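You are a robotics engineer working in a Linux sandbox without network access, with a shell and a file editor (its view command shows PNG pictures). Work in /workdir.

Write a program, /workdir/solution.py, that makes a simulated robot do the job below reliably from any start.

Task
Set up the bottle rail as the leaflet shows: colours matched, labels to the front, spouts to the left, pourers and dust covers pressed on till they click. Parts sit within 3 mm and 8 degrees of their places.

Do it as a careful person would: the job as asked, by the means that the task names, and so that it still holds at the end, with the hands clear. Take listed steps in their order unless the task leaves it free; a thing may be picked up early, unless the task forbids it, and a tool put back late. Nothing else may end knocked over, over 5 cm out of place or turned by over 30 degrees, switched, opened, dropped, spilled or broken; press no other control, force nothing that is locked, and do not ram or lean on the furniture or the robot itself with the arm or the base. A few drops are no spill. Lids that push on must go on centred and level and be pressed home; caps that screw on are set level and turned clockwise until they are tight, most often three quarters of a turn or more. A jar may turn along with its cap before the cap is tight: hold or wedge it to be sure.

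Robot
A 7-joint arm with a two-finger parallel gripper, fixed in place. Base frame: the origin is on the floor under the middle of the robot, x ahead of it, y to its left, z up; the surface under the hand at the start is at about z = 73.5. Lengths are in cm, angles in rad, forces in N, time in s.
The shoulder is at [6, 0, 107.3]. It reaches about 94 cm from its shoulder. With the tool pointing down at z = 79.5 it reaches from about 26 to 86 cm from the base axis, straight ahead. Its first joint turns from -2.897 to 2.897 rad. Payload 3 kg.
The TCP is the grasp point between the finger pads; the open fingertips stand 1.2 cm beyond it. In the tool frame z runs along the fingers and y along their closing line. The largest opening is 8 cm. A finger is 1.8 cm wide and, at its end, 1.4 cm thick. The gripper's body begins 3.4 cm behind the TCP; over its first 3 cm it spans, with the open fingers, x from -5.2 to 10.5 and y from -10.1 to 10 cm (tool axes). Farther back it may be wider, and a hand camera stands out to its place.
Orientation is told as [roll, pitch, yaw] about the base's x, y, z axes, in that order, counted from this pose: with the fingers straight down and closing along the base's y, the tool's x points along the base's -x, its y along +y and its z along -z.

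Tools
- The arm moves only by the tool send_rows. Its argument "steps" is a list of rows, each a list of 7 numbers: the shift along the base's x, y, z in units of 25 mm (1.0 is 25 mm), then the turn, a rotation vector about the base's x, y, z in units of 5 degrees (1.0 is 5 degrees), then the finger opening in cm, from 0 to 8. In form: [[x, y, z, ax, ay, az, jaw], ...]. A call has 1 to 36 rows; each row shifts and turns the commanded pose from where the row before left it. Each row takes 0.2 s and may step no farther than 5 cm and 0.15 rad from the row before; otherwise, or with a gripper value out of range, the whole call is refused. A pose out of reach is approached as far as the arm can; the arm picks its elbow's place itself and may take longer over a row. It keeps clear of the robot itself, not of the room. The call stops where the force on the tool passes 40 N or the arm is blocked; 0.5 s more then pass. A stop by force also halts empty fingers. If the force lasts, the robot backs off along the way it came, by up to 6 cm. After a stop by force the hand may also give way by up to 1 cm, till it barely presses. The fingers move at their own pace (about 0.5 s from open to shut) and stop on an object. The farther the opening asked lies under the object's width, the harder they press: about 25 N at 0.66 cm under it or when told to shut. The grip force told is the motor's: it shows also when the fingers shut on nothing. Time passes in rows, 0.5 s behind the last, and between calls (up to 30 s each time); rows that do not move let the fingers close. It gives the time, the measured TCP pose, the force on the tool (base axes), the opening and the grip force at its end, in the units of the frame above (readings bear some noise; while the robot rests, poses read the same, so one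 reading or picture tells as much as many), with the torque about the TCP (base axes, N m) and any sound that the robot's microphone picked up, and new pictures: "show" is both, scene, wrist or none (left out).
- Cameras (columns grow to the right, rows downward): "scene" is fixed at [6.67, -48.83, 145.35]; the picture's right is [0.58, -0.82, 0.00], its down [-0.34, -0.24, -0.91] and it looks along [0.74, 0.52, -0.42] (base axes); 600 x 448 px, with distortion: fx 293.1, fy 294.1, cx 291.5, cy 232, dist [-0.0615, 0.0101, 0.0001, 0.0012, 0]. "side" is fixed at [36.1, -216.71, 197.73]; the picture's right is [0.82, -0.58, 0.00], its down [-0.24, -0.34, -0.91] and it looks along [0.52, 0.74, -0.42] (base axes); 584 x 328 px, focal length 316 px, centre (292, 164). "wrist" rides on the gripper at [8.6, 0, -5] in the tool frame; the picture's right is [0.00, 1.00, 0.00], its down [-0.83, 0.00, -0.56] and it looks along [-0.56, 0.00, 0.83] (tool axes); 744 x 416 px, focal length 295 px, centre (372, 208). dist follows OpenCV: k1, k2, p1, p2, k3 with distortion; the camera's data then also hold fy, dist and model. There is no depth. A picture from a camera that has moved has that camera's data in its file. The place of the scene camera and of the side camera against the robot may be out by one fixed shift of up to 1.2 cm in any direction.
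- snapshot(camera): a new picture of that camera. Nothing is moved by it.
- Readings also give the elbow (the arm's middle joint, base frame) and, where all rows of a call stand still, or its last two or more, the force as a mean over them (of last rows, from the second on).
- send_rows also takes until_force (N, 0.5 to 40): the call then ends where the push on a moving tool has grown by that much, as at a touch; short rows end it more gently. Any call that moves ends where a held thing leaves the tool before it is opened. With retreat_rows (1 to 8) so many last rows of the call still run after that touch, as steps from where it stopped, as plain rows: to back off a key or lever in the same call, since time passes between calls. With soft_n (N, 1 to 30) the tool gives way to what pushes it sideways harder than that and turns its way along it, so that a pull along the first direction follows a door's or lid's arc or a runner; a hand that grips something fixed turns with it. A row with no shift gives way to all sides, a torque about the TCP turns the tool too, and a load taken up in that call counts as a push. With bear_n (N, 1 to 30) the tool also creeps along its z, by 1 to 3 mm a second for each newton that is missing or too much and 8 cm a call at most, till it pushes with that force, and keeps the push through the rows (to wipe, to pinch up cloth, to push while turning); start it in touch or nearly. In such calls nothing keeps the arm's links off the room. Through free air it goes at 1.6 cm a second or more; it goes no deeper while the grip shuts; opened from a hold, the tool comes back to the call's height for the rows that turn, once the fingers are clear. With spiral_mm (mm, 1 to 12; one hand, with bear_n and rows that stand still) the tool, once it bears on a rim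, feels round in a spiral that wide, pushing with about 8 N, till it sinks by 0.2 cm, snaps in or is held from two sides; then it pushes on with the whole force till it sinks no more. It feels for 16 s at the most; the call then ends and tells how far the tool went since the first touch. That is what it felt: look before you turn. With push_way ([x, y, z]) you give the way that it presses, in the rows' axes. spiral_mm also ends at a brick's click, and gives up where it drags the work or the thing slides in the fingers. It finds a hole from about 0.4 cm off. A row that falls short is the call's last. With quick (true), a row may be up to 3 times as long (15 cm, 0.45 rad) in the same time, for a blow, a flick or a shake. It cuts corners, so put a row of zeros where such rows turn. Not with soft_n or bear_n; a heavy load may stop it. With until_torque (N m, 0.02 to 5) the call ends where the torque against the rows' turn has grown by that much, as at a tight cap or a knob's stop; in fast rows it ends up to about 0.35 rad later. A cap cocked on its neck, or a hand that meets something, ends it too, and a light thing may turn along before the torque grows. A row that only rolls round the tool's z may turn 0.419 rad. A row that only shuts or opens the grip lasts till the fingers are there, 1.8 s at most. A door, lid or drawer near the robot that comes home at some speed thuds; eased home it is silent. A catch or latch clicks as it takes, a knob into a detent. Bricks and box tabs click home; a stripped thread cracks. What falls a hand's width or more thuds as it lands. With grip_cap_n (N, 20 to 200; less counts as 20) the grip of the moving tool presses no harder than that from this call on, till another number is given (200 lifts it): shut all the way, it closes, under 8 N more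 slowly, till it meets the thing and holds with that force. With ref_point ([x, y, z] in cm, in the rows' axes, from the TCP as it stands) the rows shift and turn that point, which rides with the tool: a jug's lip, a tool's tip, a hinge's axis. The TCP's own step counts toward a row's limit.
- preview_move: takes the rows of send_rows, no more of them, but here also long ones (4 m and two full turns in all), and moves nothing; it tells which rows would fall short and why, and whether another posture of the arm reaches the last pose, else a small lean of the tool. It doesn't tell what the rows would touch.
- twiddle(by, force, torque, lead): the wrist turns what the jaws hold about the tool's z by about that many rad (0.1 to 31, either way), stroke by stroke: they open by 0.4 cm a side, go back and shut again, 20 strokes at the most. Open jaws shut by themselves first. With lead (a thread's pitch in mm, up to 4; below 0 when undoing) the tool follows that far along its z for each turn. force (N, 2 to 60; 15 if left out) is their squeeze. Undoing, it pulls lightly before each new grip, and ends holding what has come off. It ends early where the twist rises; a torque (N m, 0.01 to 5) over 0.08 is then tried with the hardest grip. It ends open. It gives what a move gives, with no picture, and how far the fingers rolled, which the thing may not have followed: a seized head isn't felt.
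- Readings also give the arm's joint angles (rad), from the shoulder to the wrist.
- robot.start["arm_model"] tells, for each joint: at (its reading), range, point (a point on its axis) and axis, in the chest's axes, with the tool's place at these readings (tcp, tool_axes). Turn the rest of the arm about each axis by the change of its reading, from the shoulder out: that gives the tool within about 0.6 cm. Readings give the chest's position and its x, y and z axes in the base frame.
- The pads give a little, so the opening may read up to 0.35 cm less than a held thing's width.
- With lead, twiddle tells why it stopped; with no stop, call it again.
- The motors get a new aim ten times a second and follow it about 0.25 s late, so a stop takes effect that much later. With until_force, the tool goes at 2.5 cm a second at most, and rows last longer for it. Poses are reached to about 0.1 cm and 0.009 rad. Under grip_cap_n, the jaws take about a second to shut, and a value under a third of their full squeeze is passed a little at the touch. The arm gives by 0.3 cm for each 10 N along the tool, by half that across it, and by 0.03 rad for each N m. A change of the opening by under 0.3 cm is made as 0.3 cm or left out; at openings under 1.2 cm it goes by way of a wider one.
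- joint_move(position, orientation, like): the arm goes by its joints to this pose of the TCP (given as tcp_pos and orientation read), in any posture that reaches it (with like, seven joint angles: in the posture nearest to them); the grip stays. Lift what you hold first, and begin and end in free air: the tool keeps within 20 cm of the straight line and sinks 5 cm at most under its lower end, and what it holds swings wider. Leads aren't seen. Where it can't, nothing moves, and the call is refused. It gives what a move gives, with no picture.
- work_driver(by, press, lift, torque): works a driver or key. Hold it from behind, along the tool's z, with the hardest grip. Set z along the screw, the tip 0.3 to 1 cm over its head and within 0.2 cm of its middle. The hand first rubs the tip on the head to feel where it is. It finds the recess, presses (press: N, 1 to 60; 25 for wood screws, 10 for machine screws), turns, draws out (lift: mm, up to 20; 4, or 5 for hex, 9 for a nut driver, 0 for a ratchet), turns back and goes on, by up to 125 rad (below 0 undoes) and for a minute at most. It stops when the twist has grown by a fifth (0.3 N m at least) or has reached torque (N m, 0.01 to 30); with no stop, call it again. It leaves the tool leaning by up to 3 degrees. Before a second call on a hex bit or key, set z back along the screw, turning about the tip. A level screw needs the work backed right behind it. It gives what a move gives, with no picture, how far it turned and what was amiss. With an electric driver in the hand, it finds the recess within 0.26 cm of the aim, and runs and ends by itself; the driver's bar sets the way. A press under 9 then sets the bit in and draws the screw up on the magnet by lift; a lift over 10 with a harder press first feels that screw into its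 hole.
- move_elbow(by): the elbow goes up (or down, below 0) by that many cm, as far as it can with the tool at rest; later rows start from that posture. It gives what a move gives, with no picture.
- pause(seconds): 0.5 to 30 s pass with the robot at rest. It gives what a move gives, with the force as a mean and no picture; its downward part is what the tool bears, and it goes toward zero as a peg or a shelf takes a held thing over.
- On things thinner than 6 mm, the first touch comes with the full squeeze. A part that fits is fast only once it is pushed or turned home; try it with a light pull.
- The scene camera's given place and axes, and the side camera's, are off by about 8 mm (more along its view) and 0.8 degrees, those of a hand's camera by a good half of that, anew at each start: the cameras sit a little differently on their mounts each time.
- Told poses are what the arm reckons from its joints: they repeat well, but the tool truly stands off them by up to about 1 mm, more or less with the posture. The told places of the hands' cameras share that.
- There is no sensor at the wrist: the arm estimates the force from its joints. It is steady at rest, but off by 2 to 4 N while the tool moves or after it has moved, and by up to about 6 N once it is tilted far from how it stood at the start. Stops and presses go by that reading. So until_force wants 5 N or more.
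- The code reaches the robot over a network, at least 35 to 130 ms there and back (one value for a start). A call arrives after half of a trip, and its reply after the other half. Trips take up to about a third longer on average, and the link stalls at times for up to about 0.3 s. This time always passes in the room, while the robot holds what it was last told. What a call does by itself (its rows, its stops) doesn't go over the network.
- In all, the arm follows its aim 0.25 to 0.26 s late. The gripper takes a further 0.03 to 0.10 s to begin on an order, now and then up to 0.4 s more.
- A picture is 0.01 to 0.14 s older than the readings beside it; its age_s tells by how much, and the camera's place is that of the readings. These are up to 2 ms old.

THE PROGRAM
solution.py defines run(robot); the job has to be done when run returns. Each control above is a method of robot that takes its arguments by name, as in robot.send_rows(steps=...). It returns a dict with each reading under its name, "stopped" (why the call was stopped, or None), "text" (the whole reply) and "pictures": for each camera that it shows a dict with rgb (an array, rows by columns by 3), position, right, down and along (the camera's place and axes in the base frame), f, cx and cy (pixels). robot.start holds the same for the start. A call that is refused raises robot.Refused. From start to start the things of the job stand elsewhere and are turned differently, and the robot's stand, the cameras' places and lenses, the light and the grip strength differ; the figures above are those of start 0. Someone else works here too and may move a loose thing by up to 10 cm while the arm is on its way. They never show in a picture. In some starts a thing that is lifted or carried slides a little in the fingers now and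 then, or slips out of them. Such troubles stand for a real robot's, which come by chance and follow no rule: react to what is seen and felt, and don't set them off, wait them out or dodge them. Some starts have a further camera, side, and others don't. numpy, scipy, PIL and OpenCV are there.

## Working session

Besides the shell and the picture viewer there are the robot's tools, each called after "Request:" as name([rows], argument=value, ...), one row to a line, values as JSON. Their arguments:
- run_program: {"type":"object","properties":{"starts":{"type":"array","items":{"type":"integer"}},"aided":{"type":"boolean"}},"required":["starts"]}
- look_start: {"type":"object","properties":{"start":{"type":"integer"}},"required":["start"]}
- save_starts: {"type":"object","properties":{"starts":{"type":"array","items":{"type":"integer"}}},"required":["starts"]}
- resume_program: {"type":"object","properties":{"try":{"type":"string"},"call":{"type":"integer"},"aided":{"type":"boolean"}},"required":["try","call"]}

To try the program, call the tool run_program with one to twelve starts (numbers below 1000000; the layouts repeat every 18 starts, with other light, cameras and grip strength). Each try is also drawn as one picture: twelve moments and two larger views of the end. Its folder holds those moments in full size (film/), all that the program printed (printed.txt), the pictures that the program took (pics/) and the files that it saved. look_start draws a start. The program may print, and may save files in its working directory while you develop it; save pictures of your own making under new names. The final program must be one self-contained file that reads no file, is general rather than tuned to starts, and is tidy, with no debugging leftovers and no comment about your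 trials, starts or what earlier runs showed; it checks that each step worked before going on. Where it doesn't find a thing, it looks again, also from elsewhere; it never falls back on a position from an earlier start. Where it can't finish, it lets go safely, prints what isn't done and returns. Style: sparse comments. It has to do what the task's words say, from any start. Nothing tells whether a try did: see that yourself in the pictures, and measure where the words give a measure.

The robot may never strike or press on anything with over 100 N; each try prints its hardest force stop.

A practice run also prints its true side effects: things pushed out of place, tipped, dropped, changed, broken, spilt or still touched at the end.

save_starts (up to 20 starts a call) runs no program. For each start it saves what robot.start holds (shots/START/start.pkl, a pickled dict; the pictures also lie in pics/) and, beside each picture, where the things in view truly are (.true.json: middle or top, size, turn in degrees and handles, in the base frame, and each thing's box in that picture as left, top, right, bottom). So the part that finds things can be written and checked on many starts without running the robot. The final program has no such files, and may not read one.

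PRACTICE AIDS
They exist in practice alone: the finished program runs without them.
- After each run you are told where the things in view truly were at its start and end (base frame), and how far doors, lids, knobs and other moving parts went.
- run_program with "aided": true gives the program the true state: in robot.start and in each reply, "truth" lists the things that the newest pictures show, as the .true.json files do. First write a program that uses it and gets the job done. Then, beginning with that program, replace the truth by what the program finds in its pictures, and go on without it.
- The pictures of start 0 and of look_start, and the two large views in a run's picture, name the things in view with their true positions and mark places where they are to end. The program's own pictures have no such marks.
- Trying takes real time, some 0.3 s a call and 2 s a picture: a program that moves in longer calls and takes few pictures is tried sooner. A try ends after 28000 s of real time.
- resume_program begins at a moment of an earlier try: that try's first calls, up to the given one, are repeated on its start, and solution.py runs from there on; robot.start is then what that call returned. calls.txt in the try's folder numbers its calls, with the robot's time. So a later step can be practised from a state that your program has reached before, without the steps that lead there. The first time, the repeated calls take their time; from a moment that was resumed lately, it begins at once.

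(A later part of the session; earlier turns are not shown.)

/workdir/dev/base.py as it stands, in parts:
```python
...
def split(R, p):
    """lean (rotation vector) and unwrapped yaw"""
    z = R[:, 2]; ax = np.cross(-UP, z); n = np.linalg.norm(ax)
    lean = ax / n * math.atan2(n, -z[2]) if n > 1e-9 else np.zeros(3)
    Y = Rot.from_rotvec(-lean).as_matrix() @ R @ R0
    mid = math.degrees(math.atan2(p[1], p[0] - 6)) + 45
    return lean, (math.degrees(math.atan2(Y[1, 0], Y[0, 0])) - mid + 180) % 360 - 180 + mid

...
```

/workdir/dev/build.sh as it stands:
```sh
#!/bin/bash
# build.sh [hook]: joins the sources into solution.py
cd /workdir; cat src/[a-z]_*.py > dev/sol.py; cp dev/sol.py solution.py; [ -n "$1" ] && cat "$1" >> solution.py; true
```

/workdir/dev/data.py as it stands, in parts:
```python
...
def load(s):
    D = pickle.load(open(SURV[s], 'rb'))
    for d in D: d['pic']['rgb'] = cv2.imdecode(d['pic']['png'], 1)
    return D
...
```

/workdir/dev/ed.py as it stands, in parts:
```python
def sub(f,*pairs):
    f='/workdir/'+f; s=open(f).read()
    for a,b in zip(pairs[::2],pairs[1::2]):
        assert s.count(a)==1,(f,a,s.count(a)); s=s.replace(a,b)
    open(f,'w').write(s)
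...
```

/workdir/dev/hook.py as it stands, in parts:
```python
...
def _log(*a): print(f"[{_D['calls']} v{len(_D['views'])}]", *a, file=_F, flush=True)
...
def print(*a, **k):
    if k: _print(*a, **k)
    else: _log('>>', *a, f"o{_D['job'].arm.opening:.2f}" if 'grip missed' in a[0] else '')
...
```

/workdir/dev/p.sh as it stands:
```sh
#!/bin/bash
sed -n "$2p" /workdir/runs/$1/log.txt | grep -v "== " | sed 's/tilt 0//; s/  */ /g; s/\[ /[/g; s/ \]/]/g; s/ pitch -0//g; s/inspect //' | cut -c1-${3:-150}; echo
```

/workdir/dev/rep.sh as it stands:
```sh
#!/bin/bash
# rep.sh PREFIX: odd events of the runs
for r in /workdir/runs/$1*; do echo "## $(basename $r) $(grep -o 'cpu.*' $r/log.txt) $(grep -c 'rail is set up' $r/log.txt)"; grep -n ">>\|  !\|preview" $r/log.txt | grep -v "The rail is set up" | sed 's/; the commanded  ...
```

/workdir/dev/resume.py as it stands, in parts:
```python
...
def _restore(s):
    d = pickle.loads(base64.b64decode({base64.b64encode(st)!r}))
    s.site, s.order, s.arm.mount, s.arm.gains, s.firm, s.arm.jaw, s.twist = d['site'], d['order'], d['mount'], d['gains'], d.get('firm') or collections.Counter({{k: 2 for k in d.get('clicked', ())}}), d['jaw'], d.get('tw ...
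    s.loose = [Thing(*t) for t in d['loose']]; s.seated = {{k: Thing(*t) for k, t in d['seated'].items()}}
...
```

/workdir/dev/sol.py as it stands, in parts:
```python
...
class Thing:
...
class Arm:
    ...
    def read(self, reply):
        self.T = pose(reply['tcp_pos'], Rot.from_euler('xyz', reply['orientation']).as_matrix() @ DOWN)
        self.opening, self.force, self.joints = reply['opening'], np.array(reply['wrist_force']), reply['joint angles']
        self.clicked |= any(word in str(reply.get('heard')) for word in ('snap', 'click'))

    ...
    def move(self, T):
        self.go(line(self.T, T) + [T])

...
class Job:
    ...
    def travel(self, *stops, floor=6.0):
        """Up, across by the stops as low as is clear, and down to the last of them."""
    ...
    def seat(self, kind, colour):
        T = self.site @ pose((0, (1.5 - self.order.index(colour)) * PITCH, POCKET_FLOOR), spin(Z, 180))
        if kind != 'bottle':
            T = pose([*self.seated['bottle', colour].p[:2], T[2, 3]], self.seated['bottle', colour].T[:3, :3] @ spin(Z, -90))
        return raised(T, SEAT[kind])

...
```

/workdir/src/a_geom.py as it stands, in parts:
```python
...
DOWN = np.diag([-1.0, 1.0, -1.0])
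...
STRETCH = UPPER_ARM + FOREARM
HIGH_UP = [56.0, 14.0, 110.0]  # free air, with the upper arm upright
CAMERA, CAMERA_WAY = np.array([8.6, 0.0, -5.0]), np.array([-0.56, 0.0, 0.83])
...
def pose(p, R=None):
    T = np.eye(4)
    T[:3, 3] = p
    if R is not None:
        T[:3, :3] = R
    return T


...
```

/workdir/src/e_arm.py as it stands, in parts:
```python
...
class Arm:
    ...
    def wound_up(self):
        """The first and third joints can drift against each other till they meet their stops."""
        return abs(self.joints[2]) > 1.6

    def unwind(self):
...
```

Request:
run_program(starts=[110,146,149,152,153,157,158,160,161,166], aided=true)

```text
start 110: the program ran to its end; ended at 1166 s after 726 calls; force stops 0; side effects: none; picture: runs/023_start110/film.png
truly, at the start (base frame, cm): house gin bottle middle [69.0, -8.0, 82.6], turned -78.0 degrees; green neck ring middle [67.5, 46.7, 75.0], turned 88.0 degrees; house rum bottle middle [60.3, -1.1, 82.6], turned 99.0 degrees; red neck ring middle [70.8, 59.2, 75.0], turned -145.0 degrees; house vodka bottle middle [69.0, 2.0, 82.6], turned -65.0 degrees; blue neck ring middle [74.4, 42.1, 75.0], turned 176.0 degrees; house tequila bottle middle [60.5, -13.0, 82.6], turned -98.0 degrees; yellow neck ring middle [45.1, 63.4, 75.0], turned 141.0 degrees; green pourer middle [52.5, 52.0, 78.2], turned -50.0 degrees; dust cover middle [51.0, 13.0, 76.9], turned -90.0 degrees; red pourer middle [51.0, 37.0, 78.2], turned -150.0 degrees; dust cover middle [51.0, 6.0, 76.9], turned -90.0 degrees; blue pourer middle [52.5, 59.5, 78.2], turned -70.0 degrees; dust cover middle [51.0, -1.0, 76.9], turned -90.0 degrees; yellow pourer middle [52.5, 44.5, 78.2], turned -15.0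 degrees; dust cover middle [51.0, -8.0, 76.9], turned -90.0 degrees
truly, at the end (base frame, cm): house gin bottle middle [71.8, 34.6, 83.2], turned -89.0 degrees; green neck ring middle [71.8, 34.7, 88.3], turned 120.0 degrees; house rum bottle middle [71.8, 27.7, 83.2], turned -89.0 degrees; red neck ring middle [71.8, 27.8, 88.3], turned -62.0 degrees; house vodka bottle middle [71.8, 20.6, 83.2], turned -90.0 degrees; blue neck ring middle [71.9, 20.7, 88.3], turned 97.0 degrees; house tequila bottle middle [71.8, 13.6, 83.2], turned -90.0 degrees; yellow neck ring middle [71.9, 13.8, 88.3], turned 170.0 degrees; green pourer middle [71.8, 34.6, 93.5], turned -90.0 degrees; dust cover middle [71.8, 34.6, 95.0], turned -99.0 degrees; red pourer middle [71.8, 27.7, 93.5], turned -91.0 degrees; dust cover middle [71.8, 27.7, 95.0], turned -88.0 degrees; blue pourer middle [71.8, 20.6, 93.5], turned -90.0 degrees; dust cover middle [71.8, 20.6, 95.0], turned -89.0 degrees; yellow pourer middle [71.8, 13.6, 93.5], turned -92.0 degrees; dust cover middle [71.8, 13.6, 95.0], turned 0.0 degrees

start 146: the program ran to its end; ended at 1156 s after 740 calls; force stops 0; side effects: none; picture: runs/023_start146/film.png
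truly, at the start (base frame, cm): house gin bottle middle [69.0, -8.0, 82.6], turned -78.0 degrees; green neck ring middle [67.5, 46.7, 75.0], turned 88.0 degrees; house rum bottle middle [60.3, -1.1, 82.6], turned 99.0 degrees; red neck ring middle [70.8, 59.2, 75.0], turned -145.0 degrees; house vodka bottle middle [69.0, 2.0, 82.6], turned -65.0 degrees; blue neck ring middle [74.4, 42.1, 75.0], turned 176.0 degrees; house tequila bottle middle [60.5, -13.0, 82.6], turned -98.0 degrees; yellow neck ring middle [45.1, 63.4, 75.0], turned 141.0 degrees; green pourer middle [52.5, 52.0, 78.2], turned -50.0 degrees; dust cover middle [51.0, 13.0, 76.9], turned -90.0 degrees; red pourer middle [51.0, 37.0, 78.2], turned -150.0 degrees; dust cover middle [51.0, 6.0, 76.9], turned -90.0 degrees; blue pourer middle [52.5, 59.5, 78.2], turned -70.0 degrees; dust cover middle [51.0, -1.0, 76.9], turned -90.0 degrees; yellow pourer middle [52.5, 44.5, 78.2], turned -15.0 degrees; dust cover middle [51.0, -8.0, 76.9], turned -90.0 degrees
truly, at the end (base frame, cm): house gin bottle middle [71.9, 34.4, 83.2], turned -91.0 degrees; green neck ring middle [71.8, 34.4, 88.3], turned 87.0 degrees; house rum bottle middle [71.7, 27.4, 83.2], turned -91.0 degrees; red neck ring middle [71.7, 27.4, 88.3], turned -63.0 degrees; house vodka bottle middle [71.8, 20.5, 83.2], turned -90.0 degrees; blue neck ring middle [71.7, 20.6, 88.3], turned 97.0 degrees; house tequila bottle middle [71.6, 13.5, 83.2], turned -90.0 degrees; yellow neck ring middle [71.6, 13.5, 88.3], turned 173.0 degrees; green pourer middle [71.9, 34.4, 93.5], turned -88.0 degrees; dust cover middle [71.9, 34.4, 95.0], turned -110.0 degrees; red pourer middle [71.7, 27.4, 93.5], turned -86.0 degrees; dust cover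 middle [71.7, 27.4, 95.0], turned -89.0 degrees; blue pourer middle [71.8, 20.5, 93.5], turned -86.0 degrees; dust cover middle [71.8, 20.5, 95.0], turned -90.0 degrees; yellow pourer middle [71.6, 13.5, 93.5], turned -88.0 degrees; dust cover middle [71.6, 13.5, 95.0], turned 0.0 degrees

start 149: the program ran to its end; ended at 1475 s after 884 calls; force stops 0; side effects: none; picture: runs/023_start149/film.png
truly, at the start (base frame, cm): house gin bottle middle [69.0, -23.0, 82.6], turned -78.0 degrees; green neck ring middle [61.6, 26.8, 75.0], turned -113.0 degrees; house rum bottle middle [60.5, -18.0, 82.6], turned -110.0 degrees; red neck ring middle [68.6, 44.8, 75.0], turned -114.0 degrees; house vodka bottle middle [69.0, -13.0, 82.6], turned -65.0 degrees; blue neck ring middle [69.3, 27.6, 75.0], turned -98.0 degrees; house tequila bottle middle [60.5, -28.0, 82.6], turned -98.0 degrees; yellow neck ring middle [59.4, 36.3, 75.0], turned 5.0 degrees; green pourer middle [52.5, 37.0, 78.2], turned -50.0 degrees; dust cover middle [51.0, -2.0, 76.9], turned -90.0 degrees; red pourer middle [51.0, 22.0, 78.2], turned -150.0 degrees; dust cover middle [49.3, -7.5, 75.9], turned 1.0 degrees; blue pourer middle [52.5, 44.5, 78.2], turned -70.0 degrees; dust cover middle [50.8, -17.7, 75.9], turned 0.0 degrees; yellow pourer middle [52.5, 29.5, 78.2], turned -15.0 degrees; dust cover middle [50.8, -24.8, 75.9], turned -128.0 degrees
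truly, at the end (base frame, cm): house gin bottle middle [71.7, 19.5, 83.2], turned -89.0 degrees; green neck ring middle [71.6, 19.5, 88.3], turned -24.0 degrees; house rum bottle middle [71.6, 12.6, 83.2], turned -89.0 degrees; red neck ring middle [71.6, 12.6, 88.3], turned -114.0 degrees; house vodka bottle middle [71.7, 5.5, 83.2], turned -88.0 degrees; blue neck ring middle [71.7, 5.6, 88.3], turned 14.0 degrees; house tequila bottle middle [71.6, -1.5, 83.2], turned -89.0 degrees; yellow neck ring middle [71.7, -1.5, 88.3], turned -96.0 degrees; green pourer middle [71.7, 19.5, 93.5], turned -90.0 degrees; dust cover middle [71.7, 19.5, 95.0], turned -122.0 degrees; red pourer middle [71.6, 12.6, 93.5], turned -89.0 degrees; dust cover middle [71.6, 12.6, 95.0], turned -143.0 degrees; blue pourer middle [71.7, 5.5, 93.5], turned -88.0 degrees; dust cover middle [71.7, 5.5, 95.0], turned -179.0 degrees; yellow pourer middle [71.6, -1.5, 93.5], turned -92.0 degrees; dust cover middle [71.6, -1.5, 95.0], turned 42.0 degrees

start 152: the program ran to its end; ended at 1833 s after 1114 calls; force stops 0; side effects: none; picture: runs/023_start152/film.png
truly, at the start (base frame, cm): house gin bottle middle [74.0, -13.0, 82.6], turned -78.0 degrees; green neck ring middle [69.3, 58.2, 75.0], turned -165.0 degrees; house rum bottle middle [65.5, -8.0, 82.6], turned -110.0 degrees; red neck ring middle [74.0, 46.1, 75.0], turned 24.0 degrees; house vodka bottle middle [74.0, -3.0, 82.6], turned -65.0 degrees; blue neck ring middle [76.0, 37.2, 75.0], turned -63.0 degrees; house tequila bottle middle [65.5, -18.0, 82.6], turned -98.0 degrees; yellow neck ring middle [67.5, 35.0, 75.0], turned 81.0 degrees; green pourer middle [59.1, 51.9, 76.0], turned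 -141.0 degrees; dust cover middle [56.0, 8.0, 76.9], turned -90.0 degrees; red pourer middle [56.0, 32.0, 78.2], turned -150.0 degrees; dust cover middle [56.0, 1.0, 76.9], turned -90.0 degrees; blue pourer middle [58.7, 59.8, 76.0], turned -35.0 degrees; dust cover middle [56.0, -6.0, 76.9], turned -90.0 degrees; yellow pourer middle [57.5, 39.5, 78.2], turned -15.0 degrees; dust cover middle [56.0, -13.0, 76.9], turned -90.0 degrees
truly, at the end (base frame, cm): house gin bottle middle [77.0, 29.5, 83.2], turned -91.0 degrees; green neck ring middle [77.0, 29.4, 88.3], turned -161.0 degrees; house rum bottle middle [76.8, 22.5, 83.2], turned -90.0 degrees; red neck ring middle [76.8, 22.6, 88.3], turned 54.0 degrees; house vodka bottle middle [76.8, 15.3, 83.2], turned -90.0 degrees; blue neck ring middle [76.9, 15.4, 88.3], turned 47.0 degrees; house tequila bottle middle [76.7, 8.4, 83.2], turned -94.0 degrees; yellow neck ring middle [76.7, 8.4, 88.3], turned 7.0 degrees; green pourer middle [77.0, 29.5, 93.5], turned -89.0 degrees; dust cover middle [77.0, 29.5, 95.0], turned -89.0 degrees; red pourer middle [76.8, 22.5, 93.5], turned -88.0 degrees; dust cover middle [76.8, 22.5, 95.0], turned -89.0 degrees; blue pourer middle [76.8, 15.3, 93.5], turned -89.0 degrees; dust cover middle [76.8, 15.3, 95.0], turned -80.0 degrees; yellow pourer middle [76.7, 8.4, 93.5], turned -93.0 degrees; dust cover middle [76.7, 8.4, 95.0], turned -4.0 degrees

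start 153: the program ran to its end; ended at 1501 s after 1201 calls; force stops 0; side effects: none; picture: runs/023_start153/film.png
truly, at the start (base frame, cm): house gin bottle middle [69.0, -13.0, 82.6], turned -78.0 degrees; green neck ring middle [66.0, 59.8, 75.0], turned 74.0 degrees; house rum bottle middle [60.5, -8.0, 82.6], turned -110.0 degrees; red neck ring middle [70.5, 49.8, 75.0], turned -67.0 degrees; house vodka bottle middle [69.0, -3.0, 82.6], turned -65.0 degrees; blue neck ring middle [73.0, 41.8, 75.0], turned 119.0 degrees; house tequila bottle middle [60.5, -18.0, 82.6], turned -98.0 degrees; yellow neck ring middle [62.7, 51.5, 75.0], turned 167.0 degrees; green pourer middle [52.5, 47.0, 78.2], turned -50.0 degrees; dust cover middle [51.0, 8.0, 76.9], turned -90.0 degrees; red pourer middle [51.0, 32.0, 78.2], turned -150.0 degrees; dust cover middle [51.0, 1.0, 76.9], turned -90.0 degrees; blue pourer middle [53.7, 58.0, 76.0], turned 30.0 degrees; dust cover middle [51.0, -6.0, 76.9], turned -90.0 degrees; yellow pourer middle [55.8, 35.2, 76.0], turned -57.0 degrees; dust cover middle [51.0, -13.0, 76.9], turned -90.0 degrees
truly, at the end (base frame, cm): house gin bottle middle [71.8, 29.6, 83.2], turned -89.0 degrees; green neck ring middle [71.9, 29.6, 88.3], turned 54.0 degrees; house rum bottle middle [71.9, 22.6, 83.2], turned -90.0 degrees; red neck ring middle [71.9, 22.4, 88.3], turned -83.0 degrees; house vodka bottle middle [71.7, 15.5, 83.2], turned -90.0 degrees; blue neck ring middle [71.8, 15.5, 88.3], turned 123.0 degrees; house tequila bottle middle [72.0, 8.5, 83.2], turned -90.0 degrees; yellow neck ring middle [72.1, 8.6, 88.3], turned 167.0 degrees; green pourer middle [71.8, 29.6, 93.5], turned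 -90.0 degrees; dust cover middle [71.8, 29.6, 95.0], turned -108.0 degrees; red pourer middle [71.9, 22.6, 93.5], turned -91.0 degrees; dust cover middle [71.9, 22.6, 95.0], turned -90.0 degrees; blue pourer middle [71.7, 15.5, 93.5], turned -86.0 degrees; dust cover middle [71.7, 15.5, 95.0], turned -90.0 degrees; yellow pourer middle [72.0, 8.5, 93.6], turned 142.0 degrees; dust cover middle [51.0, -13.0, 76.9], turned -90.0 degrees

start 157: the program ran to its end; ended at 1066 s after 694 calls; force stops 0; side effects: none; picture: runs/023_start157/film.png
truly, at the start (base frame, cm): house gin bottle middle [69.0, -13.0, 82.6], turned -78.0 degrees; green neck ring middle [63.3, 59.4, 75.0], turned 9.0 degrees; house rum bottle middle [60.5, -8.0, 82.6], turned -110.0 degrees; red neck ring middle [62.3, 19.1, 75.0], turned -28.0 degrees; house vodka bottle middle [69.0, -3.0, 82.6], turned -65.0 degrees; blue neck ring middle [74.2, 55.6, 75.0], turned -49.0 degrees; house tequila bottle middle [60.5, -18.0, 82.6], turned -98.0 degrees; yellow neck ring middle [59.2, 44.0, 75.0], turned 132.0 degrees; green pourer middle [52.5, 47.0, 78.2], turned -50.0 degrees; dust cover middle [51.0, 8.0, 76.9], turned -90.0 degrees; red pourer middle [51.0, 32.0, 78.2], turned -150.0 degrees; dust cover middle [51.0, 1.0, 76.9], turned -90.0 degrees; blue pourer middle [52.5, 54.5, 78.2], turned -70.0 degrees; dust cover middle [51.0, -6.0, 76.9], turned -90.0 degrees; yellow pourer middle [52.5, 39.5, 78.2], turned -15.0 degrees; dust cover middle [51.0, -13.0, 76.9], turned -90.0 degrees
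truly, at the end (base frame, cm): house gin bottle middle [71.8, 29.5, 83.2], turned -92.0 degrees; green neck ring middle [71.9, 29.4, 88.3], turned -11.0 degrees; house rum bottle middle [71.8, 22.4, 83.2], turned -90.0 degrees; red neck ring middle [71.7, 22.4, 88.3], turned 62.0 degrees; house vodka bottle middle [71.8, 15.5, 83.2], turned -90.0 degrees; blue neck ring middle [71.9, 15.6, 88.3], turned -19.0 degrees; house tequila bottle middle [71.8, 8.5, 83.2], turned -89.0 degrees; yellow neck ring middle [71.7, 8.6, 88.3], turned 23.0 degrees; green pourer middle [71.8, 29.5, 93.5], turned -90.0 degrees; dust cover middle [71.8, 29.5, 95.0], turned -111.0 degrees; red pourer middle [71.8, 22.4, 93.5], turned -89.0 degrees; dust cover middle [71.8, 22.4, 95.0], turned -90.0 degrees; blue pourer middle [71.8, 15.5, 93.5], turned -89.0 degrees; dust cover middle [71.8, 15.5, 95.0], turned -89.0 degrees; yellow pourer middle [71.8, 8.5, 93.5], turned -88.0 degrees; dust cover middle [71.8, 8.5, 95.0], turned 1.0 degrees

start 158: the program ran to its end; ended at 1299 s after 814 calls; force stops 0; side effects: none; picture: runs/023_start158/film.png
truly, at the start (base frame, cm): house gin bottle middle [69.0, -13.0, 82.6], turned -78.0 degrees; green neck ring middle [58.6, 33.1, 75.0], turned -162.0 degrees; house rum bottle middle [60.5, -8.0, 82.6], turned -110.0 degrees; red neck ring middle [68.8, 55.0, 75.0], turned 54.0 degrees; house vodka bottle middle [70.7, -4.7, 82.6], turned -97.0 degrees; blue neck ring middle [73.8, 42.5, 75.0], turned -33.0 degrees; house tequila bottle middle [60.5, -18.0, 82.6], turned -98.0 degrees; yellow neck ring middle [61.0, 48.0, 75.0], turned -90.0 degrees; green pourer middle [59.1, 43.4, 76.0], turned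 -35.0 degrees; dust cover middle [51.0, 8.0, 76.9], turned -90.0 degrees; red pourer middle [51.0, 32.0, 78.2], turned -150.0 degrees; dust cover middle [51.0, 1.0, 76.9], turned -90.0 degrees; blue pourer middle [52.5, 54.5, 78.2], turned -70.0 degrees; dust cover middle [52.6, -4.8, 75.9], turned 165.0 degrees; yellow pourer middle [52.5, 39.5, 78.2], turned -15.0 degrees; dust cover middle [51.0, -13.0, 76.9], turned -90.0 degrees
truly, at the end (base frame, cm): house gin bottle middle [71.9, 29.6, 83.2], turned -90.0 degrees; green neck ring middle [72.0, 29.6, 88.3], turned 108.0 degrees; house rum bottle middle [72.0, 22.5, 83.2], turned -89.0 degrees; red neck ring middle [72.0, 22.6, 88.3], turned 36.0 degrees; house vodka bottle middle [71.9, 15.6, 83.2], turned -87.0 degrees; blue neck ring middle [71.9, 15.6, 88.3], turned 9.0 degrees; house tequila bottle middle [72.0, 8.6, 83.2], turned -90.0 degrees; yellow neck ring middle [72.0, 8.7, 88.3], turned -118.0 degrees; green pourer middle [71.9, 29.6, 93.5], turned -91.0 degrees; dust cover middle [71.9, 15.6, 95.0], turned -96.0 degrees; red pourer middle [72.0, 22.5, 93.5], turned -89.0 degrees; dust cover middle [71.9, 29.6, 95.0], turned 0.0 degrees; blue pourer middle [71.9, 15.6, 93.5], turned -89.0 degrees; dust cover middle [72.0, 8.6, 95.0], turned -179.0 degrees; yellow pourer middle [72.0, 8.6, 93.5], turned -90.0 degrees; dust cover middle [72.0, 22.5, 95.0], turned -89.0 degrees

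start 160: the program ran to its end; ended at 1292 s after 807 calls; force stops 0; side effects: none; picture: runs/023_start160/film.png
truly, at the start (base frame, cm): house gin bottle middle [69.8, -12.8, 82.6], turned 106.0 degrees; green neck ring middle [58.4, 36.5, 75.0], turned -93.0 degrees; house rum bottle middle [58.8, -6.8, 82.6], turned -33.0 degrees; red neck ring middle [75.5, 53.5, 75.0], turned -19.0 degrees; house vodka bottle middle [69.0, -3.0, 82.6], turned -65.0 degrees; blue neck ring middle [71.3, 37.5, 75.0], turned 97.0 degrees; house tequila bottle middle [60.5, -18.0, 82.6], turned -98.0 degrees; yellow neck ring middle [45.7, 57.8, 75.0], turned -159.0 degrees; green pourer middle [52.5, 47.0, 78.2], turned -50.0 degrees; dust cover middle [52.4, 6.4, 75.9], turned -68.0 degrees; red pourer middle [51.0, 32.0, 78.2], turned -150.0 degrees; dust cover middle [51.0, 1.0, 76.9], turned -90.0 degrees; blue pourer middle [52.9, 58.4, 76.0], turned -64.0 degrees; dust cover middle [50.5, -4.4, 75.9], turned -70.0 degrees; yellow pourer middle [52.5, 39.5, 78.2], turned -15.0 degrees; dust cover middle [51.0, -13.0, 76.9], turned -90.0 degrees
truly, at the end (base frame, cm): house gin bottle middle [71.6, 29.5, 83.2], turned -89.0 degrees; green neck ring middle [71.7, 29.5, 88.3], turned 119.0 degrees; house rum bottle middle [71.8, 22.5, 83.2], turned -89.0 degrees; red neck ring middle [71.8, 22.6, 88.3], turned 62.0 degrees; house vodka bottle middle [71.8, 15.5, 83.2], turned -88.0 degrees; blue neck ring middle [71.8, 15.6, 88.3], turned -151.0 degrees; house tequila bottle middle [71.9, 8.6, 83.2], turned -91.0 degrees; yellow neck ring middle [71.9, 8.5, 88.3], turned -150.0 degrees; green pourer middle [71.6, 29.5, 93.5], turned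 -89.0 degrees; dust cover middle [71.8, 15.5, 95.0], turned -157.0 degrees; red pourer middle [71.8, 22.5, 93.5], turned -86.0 degrees; dust cover middle [71.6, 29.5, 95.0], turned -160.0 degrees; blue pourer middle [71.8, 15.5, 93.5], turned -88.0 degrees; dust cover middle [71.9, 8.6, 95.0], turned 179.0 degrees; yellow pourer middle [71.9, 8.6, 93.5], turned -90.0 degrees; dust cover middle [71.8, 22.5, 95.0], turned 0.0 degrees

start 161: the program ran to its end; ended at 1542 s after 895 calls; force stops 0; side effects: none; picture: runs/023_start161/film.png
truly, at the start (base frame, cm): house gin bottle middle [69.0, -23.0, 82.6], turned -78.0 degrees; green neck ring middle [59.9, 49.4, 75.0], turned -129.0 degrees; house rum bottle middle [60.4, -16.3, 82.6], turned 70.0 degrees; red neck ring middle [71.3, 34.2, 75.0], turned -128.0 degrees; house vodka bottle middle [69.0, -13.0, 82.6], turned -65.0 degrees; blue neck ring middle [72.3, 45.4, 75.0], turned -24.0 degrees; house tequila bottle middle [60.5, -28.0, 82.6], turned -98.0 degrees; yellow neck ring middle [61.0, 38.0, 75.0], turned -90.0 degrees; green pourer middle [55.5, 35.3, 76.0], turned -44.0 degrees; dust cover middle [51.0, -2.0, 76.9], turned -90.0 degrees; red pourer middle [51.0, 22.0, 78.2], turned -150.0 degrees; dust cover middle [52.7, -7.9, 75.9], turned -54.0 degrees; blue pourer middle [52.5, 44.5, 78.2], turned -70.0 degrees; dust cover middle [51.0, -16.0, 76.9], turned -90.0 degrees; yellow pourer middle [52.5, 29.5, 78.2], turned -15.0 degrees; dust cover middle [51.0, -23.0, 76.9], turned -90.0 degrees
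truly, at the end (base frame, cm): house gin bottle middle [71.9, 19.5, 83.2], turned -91.0 degrees; green neck ring middle [71.9, 19.6, 88.3], turned 152.0 degrees; house rum bottle middle [71.8, 12.4, 83.2], turned -89.0 degrees; red neck ring middle [71.7, 12.4, 88.3], turned -36.0 degrees; house vodka bottle middle [71.8, 5.5, 83.2], turned -90.0 degrees; blue neck ring middle [71.8, 5.5, 88.3], turned -54.0 degrees; house tequila bottle middle [72.0, -1.4, 83.2], turned -89.0 degrees; yellow neck ring middle [71.9, -1.3, 88.3], turned -48.0 degrees; green pourer middle [71.9, 19.5, 93.5], turned -89.0 degrees; dust cover middle [71.9, 19.5, 95.0], turned 0.0 degrees; red pourer middle [71.8, 12.4, 93.5], turned -86.0 degrees; dust cover middle [72.0, -1.4, 95.0], turned 52.0 degrees; blue pourer middle [71.8, 5.5, 93.5], turned -88.0 degrees; dust cover middle [71.8, 12.4, 95.0], turned -87.0 degrees; yellow pourer middle [72.0, -1.4, 93.5], turned -87.0 degrees; dust cover middle [71.8, 5.5, 95.0], turned 1.0 degrees

start 166: the program ran to its end; ended at 1298 s after 813 calls; force stops 0; side effects: none; picture: runs/023_start166/film.png
truly, at the start (base frame, cm): house gin bottle middle [68.4, -13.8, 82.6], turned -161.0 degrees; green neck ring middle [62.7, 51.8, 75.0], turned -21.0 degrees; house rum bottle middle [59.2, -8.5, 82.6], turned -165.0 degrees; red neck ring middle [69.6, 53.1, 75.0], turned 65.0 degrees; house vodka bottle middle [69.0, -3.0, 82.6], turned -65.0 degrees; blue neck ring middle [68.5, 40.0, 75.0], turned -90.0 degrees; house tequila bottle middle [60.3, -18.8, 82.6], turned 78.0 degrees; yellow neck ring middle [59.5, 33.3, 75.0], turned 2.0 degrees; green pourer middle [52.5, 47.0, 78.2], turned -50.0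 degrees; dust cover middle [51.0, 8.0, 76.9], turned -90.0 degrees; red pourer middle [51.0, 32.0, 78.2], turned -150.0 degrees; dust cover middle [51.0, 1.0, 76.9], turned -90.0 degrees; blue pourer middle [53.0, 59.3, 76.0], turned 45.0 degrees; dust cover middle [51.0, -6.0, 76.9], turned -90.0 degrees; yellow pourer middle [52.5, 39.5, 78.2], turned -15.0 degrees; dust cover middle [50.1, -13.3, 75.9], turned 127.0 degrees
truly, at the end (base frame, cm): house gin bottle middle [71.8, 29.5, 83.2], turned -90.0 degrees; green neck ring middle [71.8, 29.4, 88.3], turned -22.0 degrees; house rum bottle middle [71.8, 22.7, 83.2], turned -91.0 degrees; red neck ring middle [71.7, 22.7, 88.3], turned 75.0 degrees; house vodka bottle middle [72.0, 15.5, 83.2], turned -88.0 degrees; blue neck ring middle [72.1, 15.5, 88.3], turned -99.0 degrees; house tequila bottle middle [71.8, 8.5, 83.2], turned -91.0 degrees; yellow neck ring middle [71.7, 8.5, 88.3], turned -90.0 degrees; green pourer middle [71.8, 29.5, 93.5], turned -89.0 degrees; dust cover middle [71.8, 29.5, 95.0], turned -101.0 degrees; red pourer middle [71.8, 22.7, 93.5], turned -89.0 degrees; dust cover middle [71.8, 22.7, 95.0], turned -80.0 degrees; blue pourer middle [72.0, 15.5, 93.5], turned -89.0 degrees; dust cover middle [72.0, 15.5, 95.0], turned -118.0 degrees; yellow pourer middle [71.8, 8.5, 93.5], turned -90.0 degrees; dust cover middle [71.8, 8.5, 95.0], turned 179.0 degrees
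```

```bash
cd /workdir; dev/rep.sh 023 150 9 | grep -v "left the tool"; n=$(grep -n "yellow pourer" runs/023_start153/log.txt | head -1 | cut -d: -f1); dev/p.sh 023_start153 $n,$((n+26)) 170
```

```text
## 023_start110 cpu 61 1
1:[36 v17] ! unwound [ 1.13 -0.16 -0.82 2.12 -0.13 1.14 0.37] [ 56.04 14.03 109.98]
11:[72 v25] ! unwound [ 0.99 -0.14 -0.69 2.12 -0.09 1.14 0.35] [ 56. 13.99 109.99]
42:[183 v50] >> green ring: it has been moved 
## 023_start146 cpu 45 1
## 023_start149 cpu 101 1
7:[53 v21] >> yellow bottle: it slipped out of the fingers 
134:[605 v132] >> red cover: it slipped out of the fingers 
162:[735 v153] ! unwound [ 0.75 -0.12 -0.46 2.12 -0.06 1.13 0.33] [ 56.01 13.99 110. ]
179:[808 v163] ! unwound [ 0.79 -0.12 -0.5 2.11 -0.06 1.14 0.32] [ 55.97 14.01 110.02]
197:[882 v177] ! unwound [ 0.77 -0.12 -0.48 2.12 -0.06 1.13 0.32] [ 56.05 13.99 109.99]
## 023_start152 cpu 108 1
14:[81 v27] >> yellow bottle: it slipped out of the fingers 
82:[359 v85] >> yellow pourer: it slipped out of the fingers 
112:[509 v115] >> blue pourer: it has been moved 
146:[684 v153] >> green pourer: it slipped out of the fingers 
173:[821 v180] >> green cover: it slipped out of the fingers 
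## 023_start153 cpu 107 0
127:[594 v140] ! ['out of reach, approached as far as the arm can'] None [71.64, 8.39, 100.9] F [0.6, -0.1, -0.2] o 7.96 [ 0.1 0.52 -0.13 1.51 -2.59 -
128:[596 v141] ! ['out of reach, approached as far as the arm can'] None [71.55, 8.28, 101.1] F [0.7, -0.7, 0.9] o 7.96 [ 0.11 0.52 -0.14 1.49 -2.62 -
129:[598 v142] ! ['out of reach, approached as far as the arm can'] None [71.44, 8.33, 101.17] F [-0.4, 0.2, -0.1] o 7.96 [ 0.04 0.52 -0.03 1.49 -2.74
131:[600 v143] preview: row 1, 2, 3, 4, 5, 6, 7, 8, 9, 10, 11, 12 (row 1: joint 6, 7 at its end (1 is at the shoulder); short by 1.8 c
132:[601 v143] preview: row 1, 2, 3, 4, 5, 6, 7, 8, 9, 10, 11, 12, 13, 14, 15, 16 (row 1: joint 6, 7 at its end (1 is at the shoulder)
133:[602 v143] preview: row 1, 2, 3, 4, 5, 6, 7, 8, 9, 10, 11, 12 (row 1: joint 6, 7 at its end (1 is at the shoulder); short by 1.9 c
134:[603 v143] preview: row 1, 2, 3, 4, 5, 6, 7, 8, 9, 10, 11, 12 (row 1: joint 6, 7 at its end (1 is at the shoulder); short by 1.6 c
135:[604 v143] preview: row 1, 2, 3, 4, 5, 6, 7, 8, 9, 10, 11, 12, 13, 14, 15, 16, 17 (row 1: joint 6, 7 at its end (1 is at the shoul
136:[605 v143] preview: row 1, 2, 3, 4, 5, 6, 7, 8, 9, 10, 11 (row 1: joint 6, 7 at its end (1 is at the shoulder); short by 2.1 cm an
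## 023_start157 cpu 46 1
## 023_start158 cpu 56 1
128:[605 v135] >> green cover: it slipped out of the fingers 
## 023_start160 cpu 61 1
161:[737 v148] ! unwound [-0.16 -0.12 0.42 2.12 0.05 1.13 0.24] [ 55.97 14. 109.97]
## 023_start161 cpu 124 1
7:[55 v21] >> red bottle: it slipped out of the fingers 
39:[193 v52] >> green ring: the grip missed o0.00
73:[320 v79] >> red pourer: it slipped out of the fingers 
80:[347 v86] >> red pourer: it slipped out of the fingers 
184:[852 v178] ! unwound [ 0.35 -0.1 -0.07 2.12 -0.01 1.13 0.28] [ 56. 13.98 109.99]
## 023_start166 cpu 54 1
[533 v126] yellow pourer [56.95 36.06 76.05] -148L90 m0.70 err [-0.11 0.06 0.05] tilt 90
[533 v126] plan None
[534 v126] plan [58.56 37.08 76.4] yaw 32 open 3.3 -> [64.37 38.15 76.4] yaw -30
[545 v127] picked 1.56 held [1.9 -0.04 0.37]
[547 v127] put_down 76.40*(0,1,1)
[557 v131] yellow pourer [63.11 39.85 76.05] 140L90 m0.17 err [-0.34 -0.3 0.05] tilt 90
[565 v135] search Nc(51,-6|0.49) Nc(51,-13|0.43) yp(63,40L90|0.78) Nc(51,1|0.61) Nc(51,8|0.61)
[569 v137] yellow pourer [63.43 40.33 76.05] 148L90 m0.80 err [-0.14 0.02 0.05] tilt 90
[570 v137] plan [63.22 40.46 76.3] yaw 148 pitch -45 open 4.8 -> [71.62 8.49 92.27] yaw 20 pitch 45
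[580 v138] picked 3.08 held [0. 0.07 0.34]
[582 v139] load err [-0.31 0.02 0.01] tilt 2 dyaw 57 | moved [0.22 -0.01 0.01] [0.6 -0.6 -0.5] m0.60
[587 v140] load err [-0.36 0.05 -0.06] tilt 1 dyaw 57 | moved [0.02 0.01 -0.01] [0.3 -0.3 0.] m0.62
[591 v140] insert 93.82*(1,0,-1) 92.90(1,-0,0)
[594 v140] ! send_rows ['out of reach, approached as far as the arm can'] None [71.64, 8.39, 100.9] F [0.6, -0.1, -0.2] o 7.96 [0.1 0.52 -0.13 1.51 -2.59 -0.56 2.07]
[596 v141] ! send_rows ['out of reach, approached as far as the arm can'] None [71.55, 8.28, 101.1] F [0.7, -0.7, 0.9] o 7.96 [0.11 0.52 -0.14 1.49 -2.62 -0.58 2.04]
[598 v142] ! send_rows ['out of reach, approached as far as the arm can'] None [71.44, 8.33, 101.17] F [-0.4, 0.2, -0.1] o 7.96 [0.04 0.52 -0.03 1.49 -2.74 -0.57 2.08]
[599 v143] yellow pourer [72.01 8.67 92.02] -36 m0.49 err [0.01 0.17 -0.08] dyaw 2
[600 v143] preview: row 1, 2, 3, 4, 5, 6, 7, 8, 9, 10, 11, 12 (row 1: joint 6, 7 at its end (1 is at the shoulder); short by 1.8 c
[601 v143] preview: row 1, 2, 3, 4, 5, 6, 7, 8, 9, 10, 11, 12, 13, 14, 15, 16 (row 1: joint 6, 7 at its end (1 is at the shoulder)
[602 v143] preview: row 1, 2, 3, 4, 5, 6, 7, 8, 9, 10, 11, 12 (row 1: joint 6, 7 at its end (1 is at the shoulder); short by 1.9 c
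[603 v143] preview: row 1, 2, 3, 4, 5, 6, 7, 8, 9, 10, 11, 12 (row 1: joint 6, 7 at its end (1 is at the shoulder); short by 1.6 c
[604 v143] preview: row 1, 2, 3, 4, 5, 6, 7, 8, 9, 10, 11, 12, 13, 14, 15, 16, 17 (row 1: joint 6, 7 at its end (1 is at the shoul
[605 v143] preview: row 1, 2, 3, 4, 5, 6, 7, 8, 9, 10, 11 (row 1: joint 6, 7 at its end (1 is at the shoulder); short by 2.1 cm an
[606 v143] preview: row 1, 2, 3, 4, 5, 6, 7, 8, 9, 10, 11, 12, 13 (row 1: joint 6, 7 at its end (1 is at the shoulder); short by 1
[607 v143] preview: row 1, 2, 3, 4, 5, 6, 7, 8, 9, 10, 11, 12, 13, 14, 15, 16, 17 (row 1: joint 6, 7 at its end (1 is at the shoul
[608 v143] preview: row 1, 2, 3, 4, 5, 6, 7, 8, 9, 10, 11 (row 1: joint 6, 7 at its end (1 is at the shoulder); short by 2.6 cm an
[609 v143] preview: row 1, 2, 3, 4, 5, 6, 7, 8, 9, 10, 11, 12, 13 (row 1: joint 6, 7 at its end (1 is at the shoulder); short by 1
```

```bash
cd /workdir/dev; cat resume.py; sed -n '591,594p' ../runs/023_start153/calls.txt; python3 - <<'E'
import pickle,numpy as np,glob
np.set_printoptions(precision=2,suppress=True,linewidth=200)
for f in sorted(glob.glob('/workdir/runs/02[123]_*/log.pkl')):
    J=pickle.load(open(f,'rb'))['joints']
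    print(f.split('/')[-2][-3:],f'{abs(J[:,11]).max():.1f}/{J[:,12].min():.1f}/{(abs(J[:,11])>1.6).sum()}',end=' ')
print()
J=pickle.load(open('/workdir/runs/023_start153/log.pkl','rb'))['joints']
for r in J:
    if r[0] in (571,580,581,591,593): print(int(r[0]),r[1:4],r[7:14])
E
```

```text
"""resume.py run call [bodyfile]: builds solution.py that goes on from that call"""
import sys,pickle,glob,subprocess,base64
L=pickle.load(open(glob.glob(f'/workdir/runs/{sys.argv[1]}*/log.pkl')[0],'rb'))
if len(sys.argv)<3: print(list(L['states'])); sys.exit()
st=L['states'][int(sys.argv[2])]
subprocess.run(['/workdir/dev/build.sh','dev/hook.py'])
open('/workdir/solution.py','a').write(f'''
import base64
def _restore(s):
    d = pickle.loads(base64.b64decode({base64.b64encode(st)!r}))
    s.site, s.order, s.arm.mount, s.arm.gains, s.firm, s.arm.jaw, s.twist = d['site'], d['order'], d['mount'], d['gains'], d.get('firm') or collections.Counter({{k: 2 for k in d.get('clicked', ())}}), d['jaw'], d.get('twist', {{}})
    s.loose = [Thing(*t) for t in d['loose']]; s.seated = {{k: Thing(*t) for k, t in d['seated'].items()}}
Job.survey = _restore
'''+(open(sys.argv[3]).read() if len(sys.argv)>3 else ''))
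591 1027.4 s send_rows
592 1028.5 s send_rows
593 1030.0 s send_rows
594 1032.0 s send_rows
110 1.4/0.2/0 111 2.0/0.1/16 114 1.9/0.1/5 115 1.2/0.1/0 116 2.0/0.1/20 117 2.0/0.0/20 118 2.1/0.1/28 119 1.7/0.3/5 120 2.2/0.2/20 123 2.0/-0.2/20 125 1.7/-0.3/4 108 2.0/-0.3/12 110 2.1/0.3/8 127 0.9/0.2/0 129 2.0/0.1/18 132 1.1/-0.3/0 134 2.0/-0.0/16 136 2.0/0.3/22 138 1.9/0.1/20 141 2.1/-0.2/23 142 2.0/-0.1/7 110 1.1/0.2/0 146 1.0/0.2/0 149 1.7/-0.4/7 152 1.8/0.2/16 153 2.9/-0.6/153 157 1.2/0.1/0 158 1.5/0.2/0 160 2.0/-0.0/6 161 1.8/-0.2/16 166 2.1/0.1/18 
571 [63.27 40.52 82.27] [ 0.22  0.92  0.67  1.63 -1.57  1.19 -0.92]
580 [63.29 40.51 76.29] [ 0.28  1.04  0.61  1.56 -1.61  1.17 -0.86]
581 [71.65  8.51 95.42] [-0.47  0.52  0.44  1.92 -1.86 -0.14  1.4 ]
591 [71.79  8.46 92.9 ] [-0.52  0.6   0.5   1.89 -1.92 -0.13  1.42]
593 [ 71.79   8.52 100.  ] [ 0.11  0.46 -0.22  1.74 -2.05 -0.44  1.84]
```

```bash
cd /workdir/dev; python3 - <<'E'
from ed import *
sub('src/e_arm.py',
"""        \"\"\"The first and third joints can drift against each other till they meet their stops.\"\"\"
        return abs(self.joints[2]) > 1.6
""","""        \"\"\"Shoulder and wrist can drift into their mirrored postures, where they soon meet their stops.\"\"\"
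        return abs(self.joints[2]) > 1.6 or abs(self.joints[4]) > 1.6 and self.joints[5] < 0
""")
sub('src/a_geom.py',"[56.0, 14.0, 110.0]","[53.0, 14.0, 117.0]")
E
python3 resume.py 023_start153; cat > /tmp/body.py <<'E'
def _r2(s):
    _restore(s); s.loose = [t for t in s.loose if t.kind != 'pourer'] + [Thing('pourer', 'yellow', s.seat('pourer', 'yellow'))]
Job.survey = _r2
E
```

```text
[36, 64, 91, 119, 143, 169, 193, 219, 241, 305, 309, 375, 399, 525, 529, 648, 777, 867, 957, 1047, 1092, 1128, 1163, 1167, 1171, 1198]
```

```bash
cd /workdir/dev; python3 resume.py 023_start153 529 /tmp/body.py; tail -4 ../solution.py | cut -c1-120
```

```text
Job.survey = _restore
def _r2(s):
    _restore(s); s.loose = [t for t in s.loose if t.kind != 'pourer'] + [Thing('pourer', 'yellow', s.seat('pourer', 'yel
Job.survey = _r2
```

Request:
resume_program(try="runs/023_start153", call=593, aided=true)

```text
start 153: the program ran to its end; ended at 1512 s after 296 calls; force stops 0; side effects: none; picture: runs/024_start153/film.png
truly, at the start (base frame, cm): house gin bottle middle [69.0, -13.0, 82.6], turned -78.0 degrees; green neck ring middle [66.0, 59.8, 75.0], turned 74.0 degrees; house rum bottle middle [60.5, -8.0, 82.6], turned -110.0 degrees; red neck ring middle [70.5, 49.8, 75.0], turned -67.0 degrees; house vodka bottle middle [69.0, -3.0, 82.6], turned -65.0 degrees; blue neck ring middle [73.0, 41.8, 75.0], turned 119.0 degrees; house tequila bottle middle [60.5, -18.0, 82.6], turned -98.0 degrees; yellow neck ring middle [62.7, 51.5, 75.0], turned 167.0 degrees; green pourer middle [52.5, 47.0, 78.2], turned -50.0 degrees; dust cover middle [51.0, 8.0, 76.9], turned -90.0 degrees; red pourer middle [51.0, 32.0, 78.2], turned -150.0 degrees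; dust cover middle [51.0, 1.0, 76.9], turned -90.0 degrees; blue pourer middle [53.7, 58.0, 76.0], turned 30.0 degrees; dust cover middle [51.0, -6.0, 76.9], turned -90.0 degrees; yellow pourer middle [55.8, 35.2, 76.0], turned -57.0 degrees; dust cover middle [51.0, -13.0, 76.9], turned -90.0 degrees
truly, at the end (base frame, cm): house gin bottle middle [71.7, 29.6, 83.2], turned -90.0 degrees; green neck ring middle [71.8, 29.6, 88.3], turned 53.0 degrees; house rum bottle middle [71.8, 22.5, 83.2], turned -90.0 degrees; red neck ring middle [71.9, 22.4, 88.3], turned -83.0 degrees; house vodka bottle middle [71.7, 15.5, 83.2], turned -91.0 degrees; blue neck ring middle [71.7, 15.5, 88.3], turned 122.0 degrees; house tequila bottle middle [71.9, 8.5, 83.2], turned -89.0 degrees; yellow neck ring middle [71.9, 8.6, 88.3], turned 168.0 degrees; green pourer middle [71.7, 29.6, 93.5], turned -91.0 degrees; dust cover middle [71.7, 29.6, 95.0], turned -109.0 degrees; red pourer middle [71.8, 22.5, 93.5], turned -91.0 degrees; dust cover middle [71.8, 22.5, 95.0], turned -90.0 degrees; blue pourer middle [71.7, 15.5, 93.5], turned -87.0 degrees; dust cover middle [71.7, 15.5, 95.0], turned -91.0 degrees; yellow pourer middle [71.9, 8.5, 93.5], turned -91.0 degrees; dust cover middle [71.9, 8.5, 95.0], turned 2.0 degrees
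```

```bash
cd /workdir; dev/rep.sh 024 200 9; dev/p.sh 024_start153 1,8 170; for r in 023_start149 023_start152 023_start161 023_start158; do grep -A3 "left the tool" runs/$r/log.txt | grep -v ">>" | sed 's/.*measured one \[\]/ SLIP/; s/ F \[.*//; s/search.*//; s/err.*//' | tr '\n' ' ' | sed 's/\[[0-9]* v[0-9]*\]//g; s/  */ /g; s/SLIP/\nSLIP/g'; done; echo; grep -n "unwound" -B2 runs/023_start149/log.txt | cut -c1-110 | tail -12
```

```text
## 024_start153 cpu 9 1
1:[1 v0] ! ['out of reach, approached as far as the arm can'] None [71.71, 8.45, 106.58] F [0.1, -0.1, -0.3] o 7.96 [ 0.28 0.42 -0.41 1.63 -2.21 -0.56 2.08]
2:[2 v0] ! unwound [ 1.24 -0.35 -0.83 2.06 -0.26 1.34 0.51] [ 52.96 14.02 117. ]
33:[157 v27] ! unwound [ 1.25 -0.36 -0.83 2.06 -0.28 1.33 0.51] [ 52.95 13.94 116.96]
36:[162 v28] ! unwound [ 1.23 -0.35 -0.83 2.06 -0.26 1.33 0.5 ] [ 53.02 14.01 116.97]
41:[193 v30] ! unwound [ 1.25 -0.35 -0.84 2.05 -0.26 1.34 0.51] [ 53. 13.96 117.03]
44:[199 v32] ! unwound [ 1.23 -0.34 -0.82 2.05 -0.25 1.34 0.5 ] [ 53.05 13.98 116.99]
47:[204 v33] ! unwound [ 1.24 -0.35 -0.83 2.06 -0.27 1.33 0.5 ] [ 52.97 13.99 117.05]
52:[233 v35] ! unwound [ 1.25 -0.35 -0.84 2.05 -0.27 1.34 0.5 ] [ 52.99 13.94 117.05]
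[1 v0] ! send_rows ['out of reach, approached as far as the arm can'] None [71.71, 8.45, 106.58] F [0.1, -0.1, -0.3] o 7.96 [0.28 0.42 -0.41 1.63 -2.21 -0.56 2.08]
[2 v0] ! unwound [1.24 -0.35 -0.83 2.06 -0.26 1.34 0.51] [52.96 14.02 117.]
[8 v3] yellow pourer [71.92 8.59 92.02] -39 m0.38 err [-0.08 0.09 -0.08] dyaw -1
[9 v3] plan [71.8 8.68 94.87] yaw -39 open 2.6 -> [71.85 8.42 94.87] yaw 90
[18 v4] picked 0.7 held [-0.19 -0.02 2.83]
[31 v7] yellow pourer [71.83 8.71 92.02] 92 m0.38 err [-0.07 0.11 -0.08] dyaw 3
[32 v7] plan [71.84 8.56 94.87] yaw 92 open 2.6 -> [71.85 8.42 94.87] yaw 90
[43 v8] picked 0.7 held [-0.18 -0.02 2.82]

 
SLIP None [60.38, -28.02, 98.41] inspect yellow bottle [ 60.32 -27.82 74.5 ] 172 m0.87 -- 
SLIP thud [58.57, 6.83, 103.4] inspect cover [60.92 6.66 76.02] 101L90 m0.37  
SLIP None [65.47, -17.89, 101.42] inspect yellow bottle [ 65.55 -17.93 74.52] 173 m0.86 -- 
SLIP thud [61.75, 27.96, 99.06] inspect yellow pourer [61.89 24.23 76.16] -121L114 m0.81 -- 
SLIP thud [67.72, 46.85, 96.48] inspect green pourer [73.54 43.56 76.16] -36L114 m0.85 -- 
SLIP None [55.94, 7.97, 87.46] ! unwound [ 0.56 -0.11 -0.28 2.12 -0.04 1.13 0.3 ] [ 56.02 13.98 109.99]  
SLIP None [60.41, -16.28, 97.44] inspect red bottle [ 60.27 -16.18 74.45] -20 m0.69 -- 
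SLIP thud [60.05, 15.17, 98.95] inspect red pourer [52.22 14.36 76.09] 162L114 m0.76 -- 
SLIP None [53.8, 13.13, 78.98] inspect red pourer [54.58 12.64 76.09] -74L114 m0.70  
SLIP None [50.95, 7.92, 89.48] inspect cover [50.93 0.6 74.46] 0 m0.54 
160-[725 v153]   load err [-0.04 -0.25 -0.08] tilt 0 | moved [0.07 0.   0.06] [-0.1  0.2  0. ] m0.59
161-[731 v153]   insert  98.38(-0,-1,4) 97.34(-0,-0,2) 96.41*(-1,-1,4)
162:[735 v153]    ! unwound [ 0.75 -0.12 -0.46  2.12 -0.06  1.13  0.33] [ 56.01  13.99 110.  ]
--
177-[798 v163]   load err [-0.09 -0.14  0.06] tilt 0 | moved [0.04 0.01 0.03] [-0.2 -0.   0.2] m0.58
178-[804 v163]   insert  98.53(-1,-3,1) 97.34(-2,-3,1) 96.45*(-0,-2,1)
179:[808 v163]    ! unwound [ 0.79 -0.12 -0.5   2.11 -0.06  1.14  0.32] [ 55.97  14.01 110.02]
--
195-[879 v177] inspect yellow bottle [71.62 -1.57 75.01] -179 m0.88 err [ 0.02 -0.07  0.06] tilt 0 dyaw -0
196-[879 v177] == true_up bottle yellow True
197:[882 v177]    ! unwound [ 0.77 -0.12 -0.48  2.12 -0.06  1.13  0.32] [ 56.05  13.99 109.99]
```

```bash
cd /workdir/dev; cat > /tmp/body.py <<'E'
def _run(robot):
    job = Job(robot); _restore(job); arm = job.arm
    def show(t): _log(t, np.array(arm.joints), arm.T[:3, 3])
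    def jm(p, like, o=(0, 0, 0)):
        try:
            r = robot.joint_move(position=list(p), orientation=list(o), like=like); arm.read(r); show(f'jm {p}'); return r
        except robot.Refused as e: _log('refused', str(e)[:200])
    good = [0.25, 0.3, 0, 1.5, 0, 1.3, 0.25]
    with contextlib.suppress(FellShort): job.travel(pose((64, 14, 116), DOWN))
    show('up')
    r = jm((64, 14, 116), good); _log(r['text'][:200])
    arm.read(robot.pause(seconds=2)); show('pause')
    arm.read(robot.move_elbow(by=10)); show('elbow')
    for like in ([1.9, -0.4, -1.9, 1.5, 0, 1.3, 0.25], [2.8, -0.3, -2.6, 1.5, 0, 1.3, 0.25], [-2.6, -0.3, 2.8, 1.5, 0, 1.3, 0.25]):
        jm((64, 14, 116), like); jm((64, 14, 116), good)
        arm.move(pose((52, 5, 104), DOWN)); show('in'); arm.move(pose((64, 14, 116), DOWN)); show('out')
E
python3 resume.py 023_start153 529 /tmp/body.py
```

```text
(no output)
```

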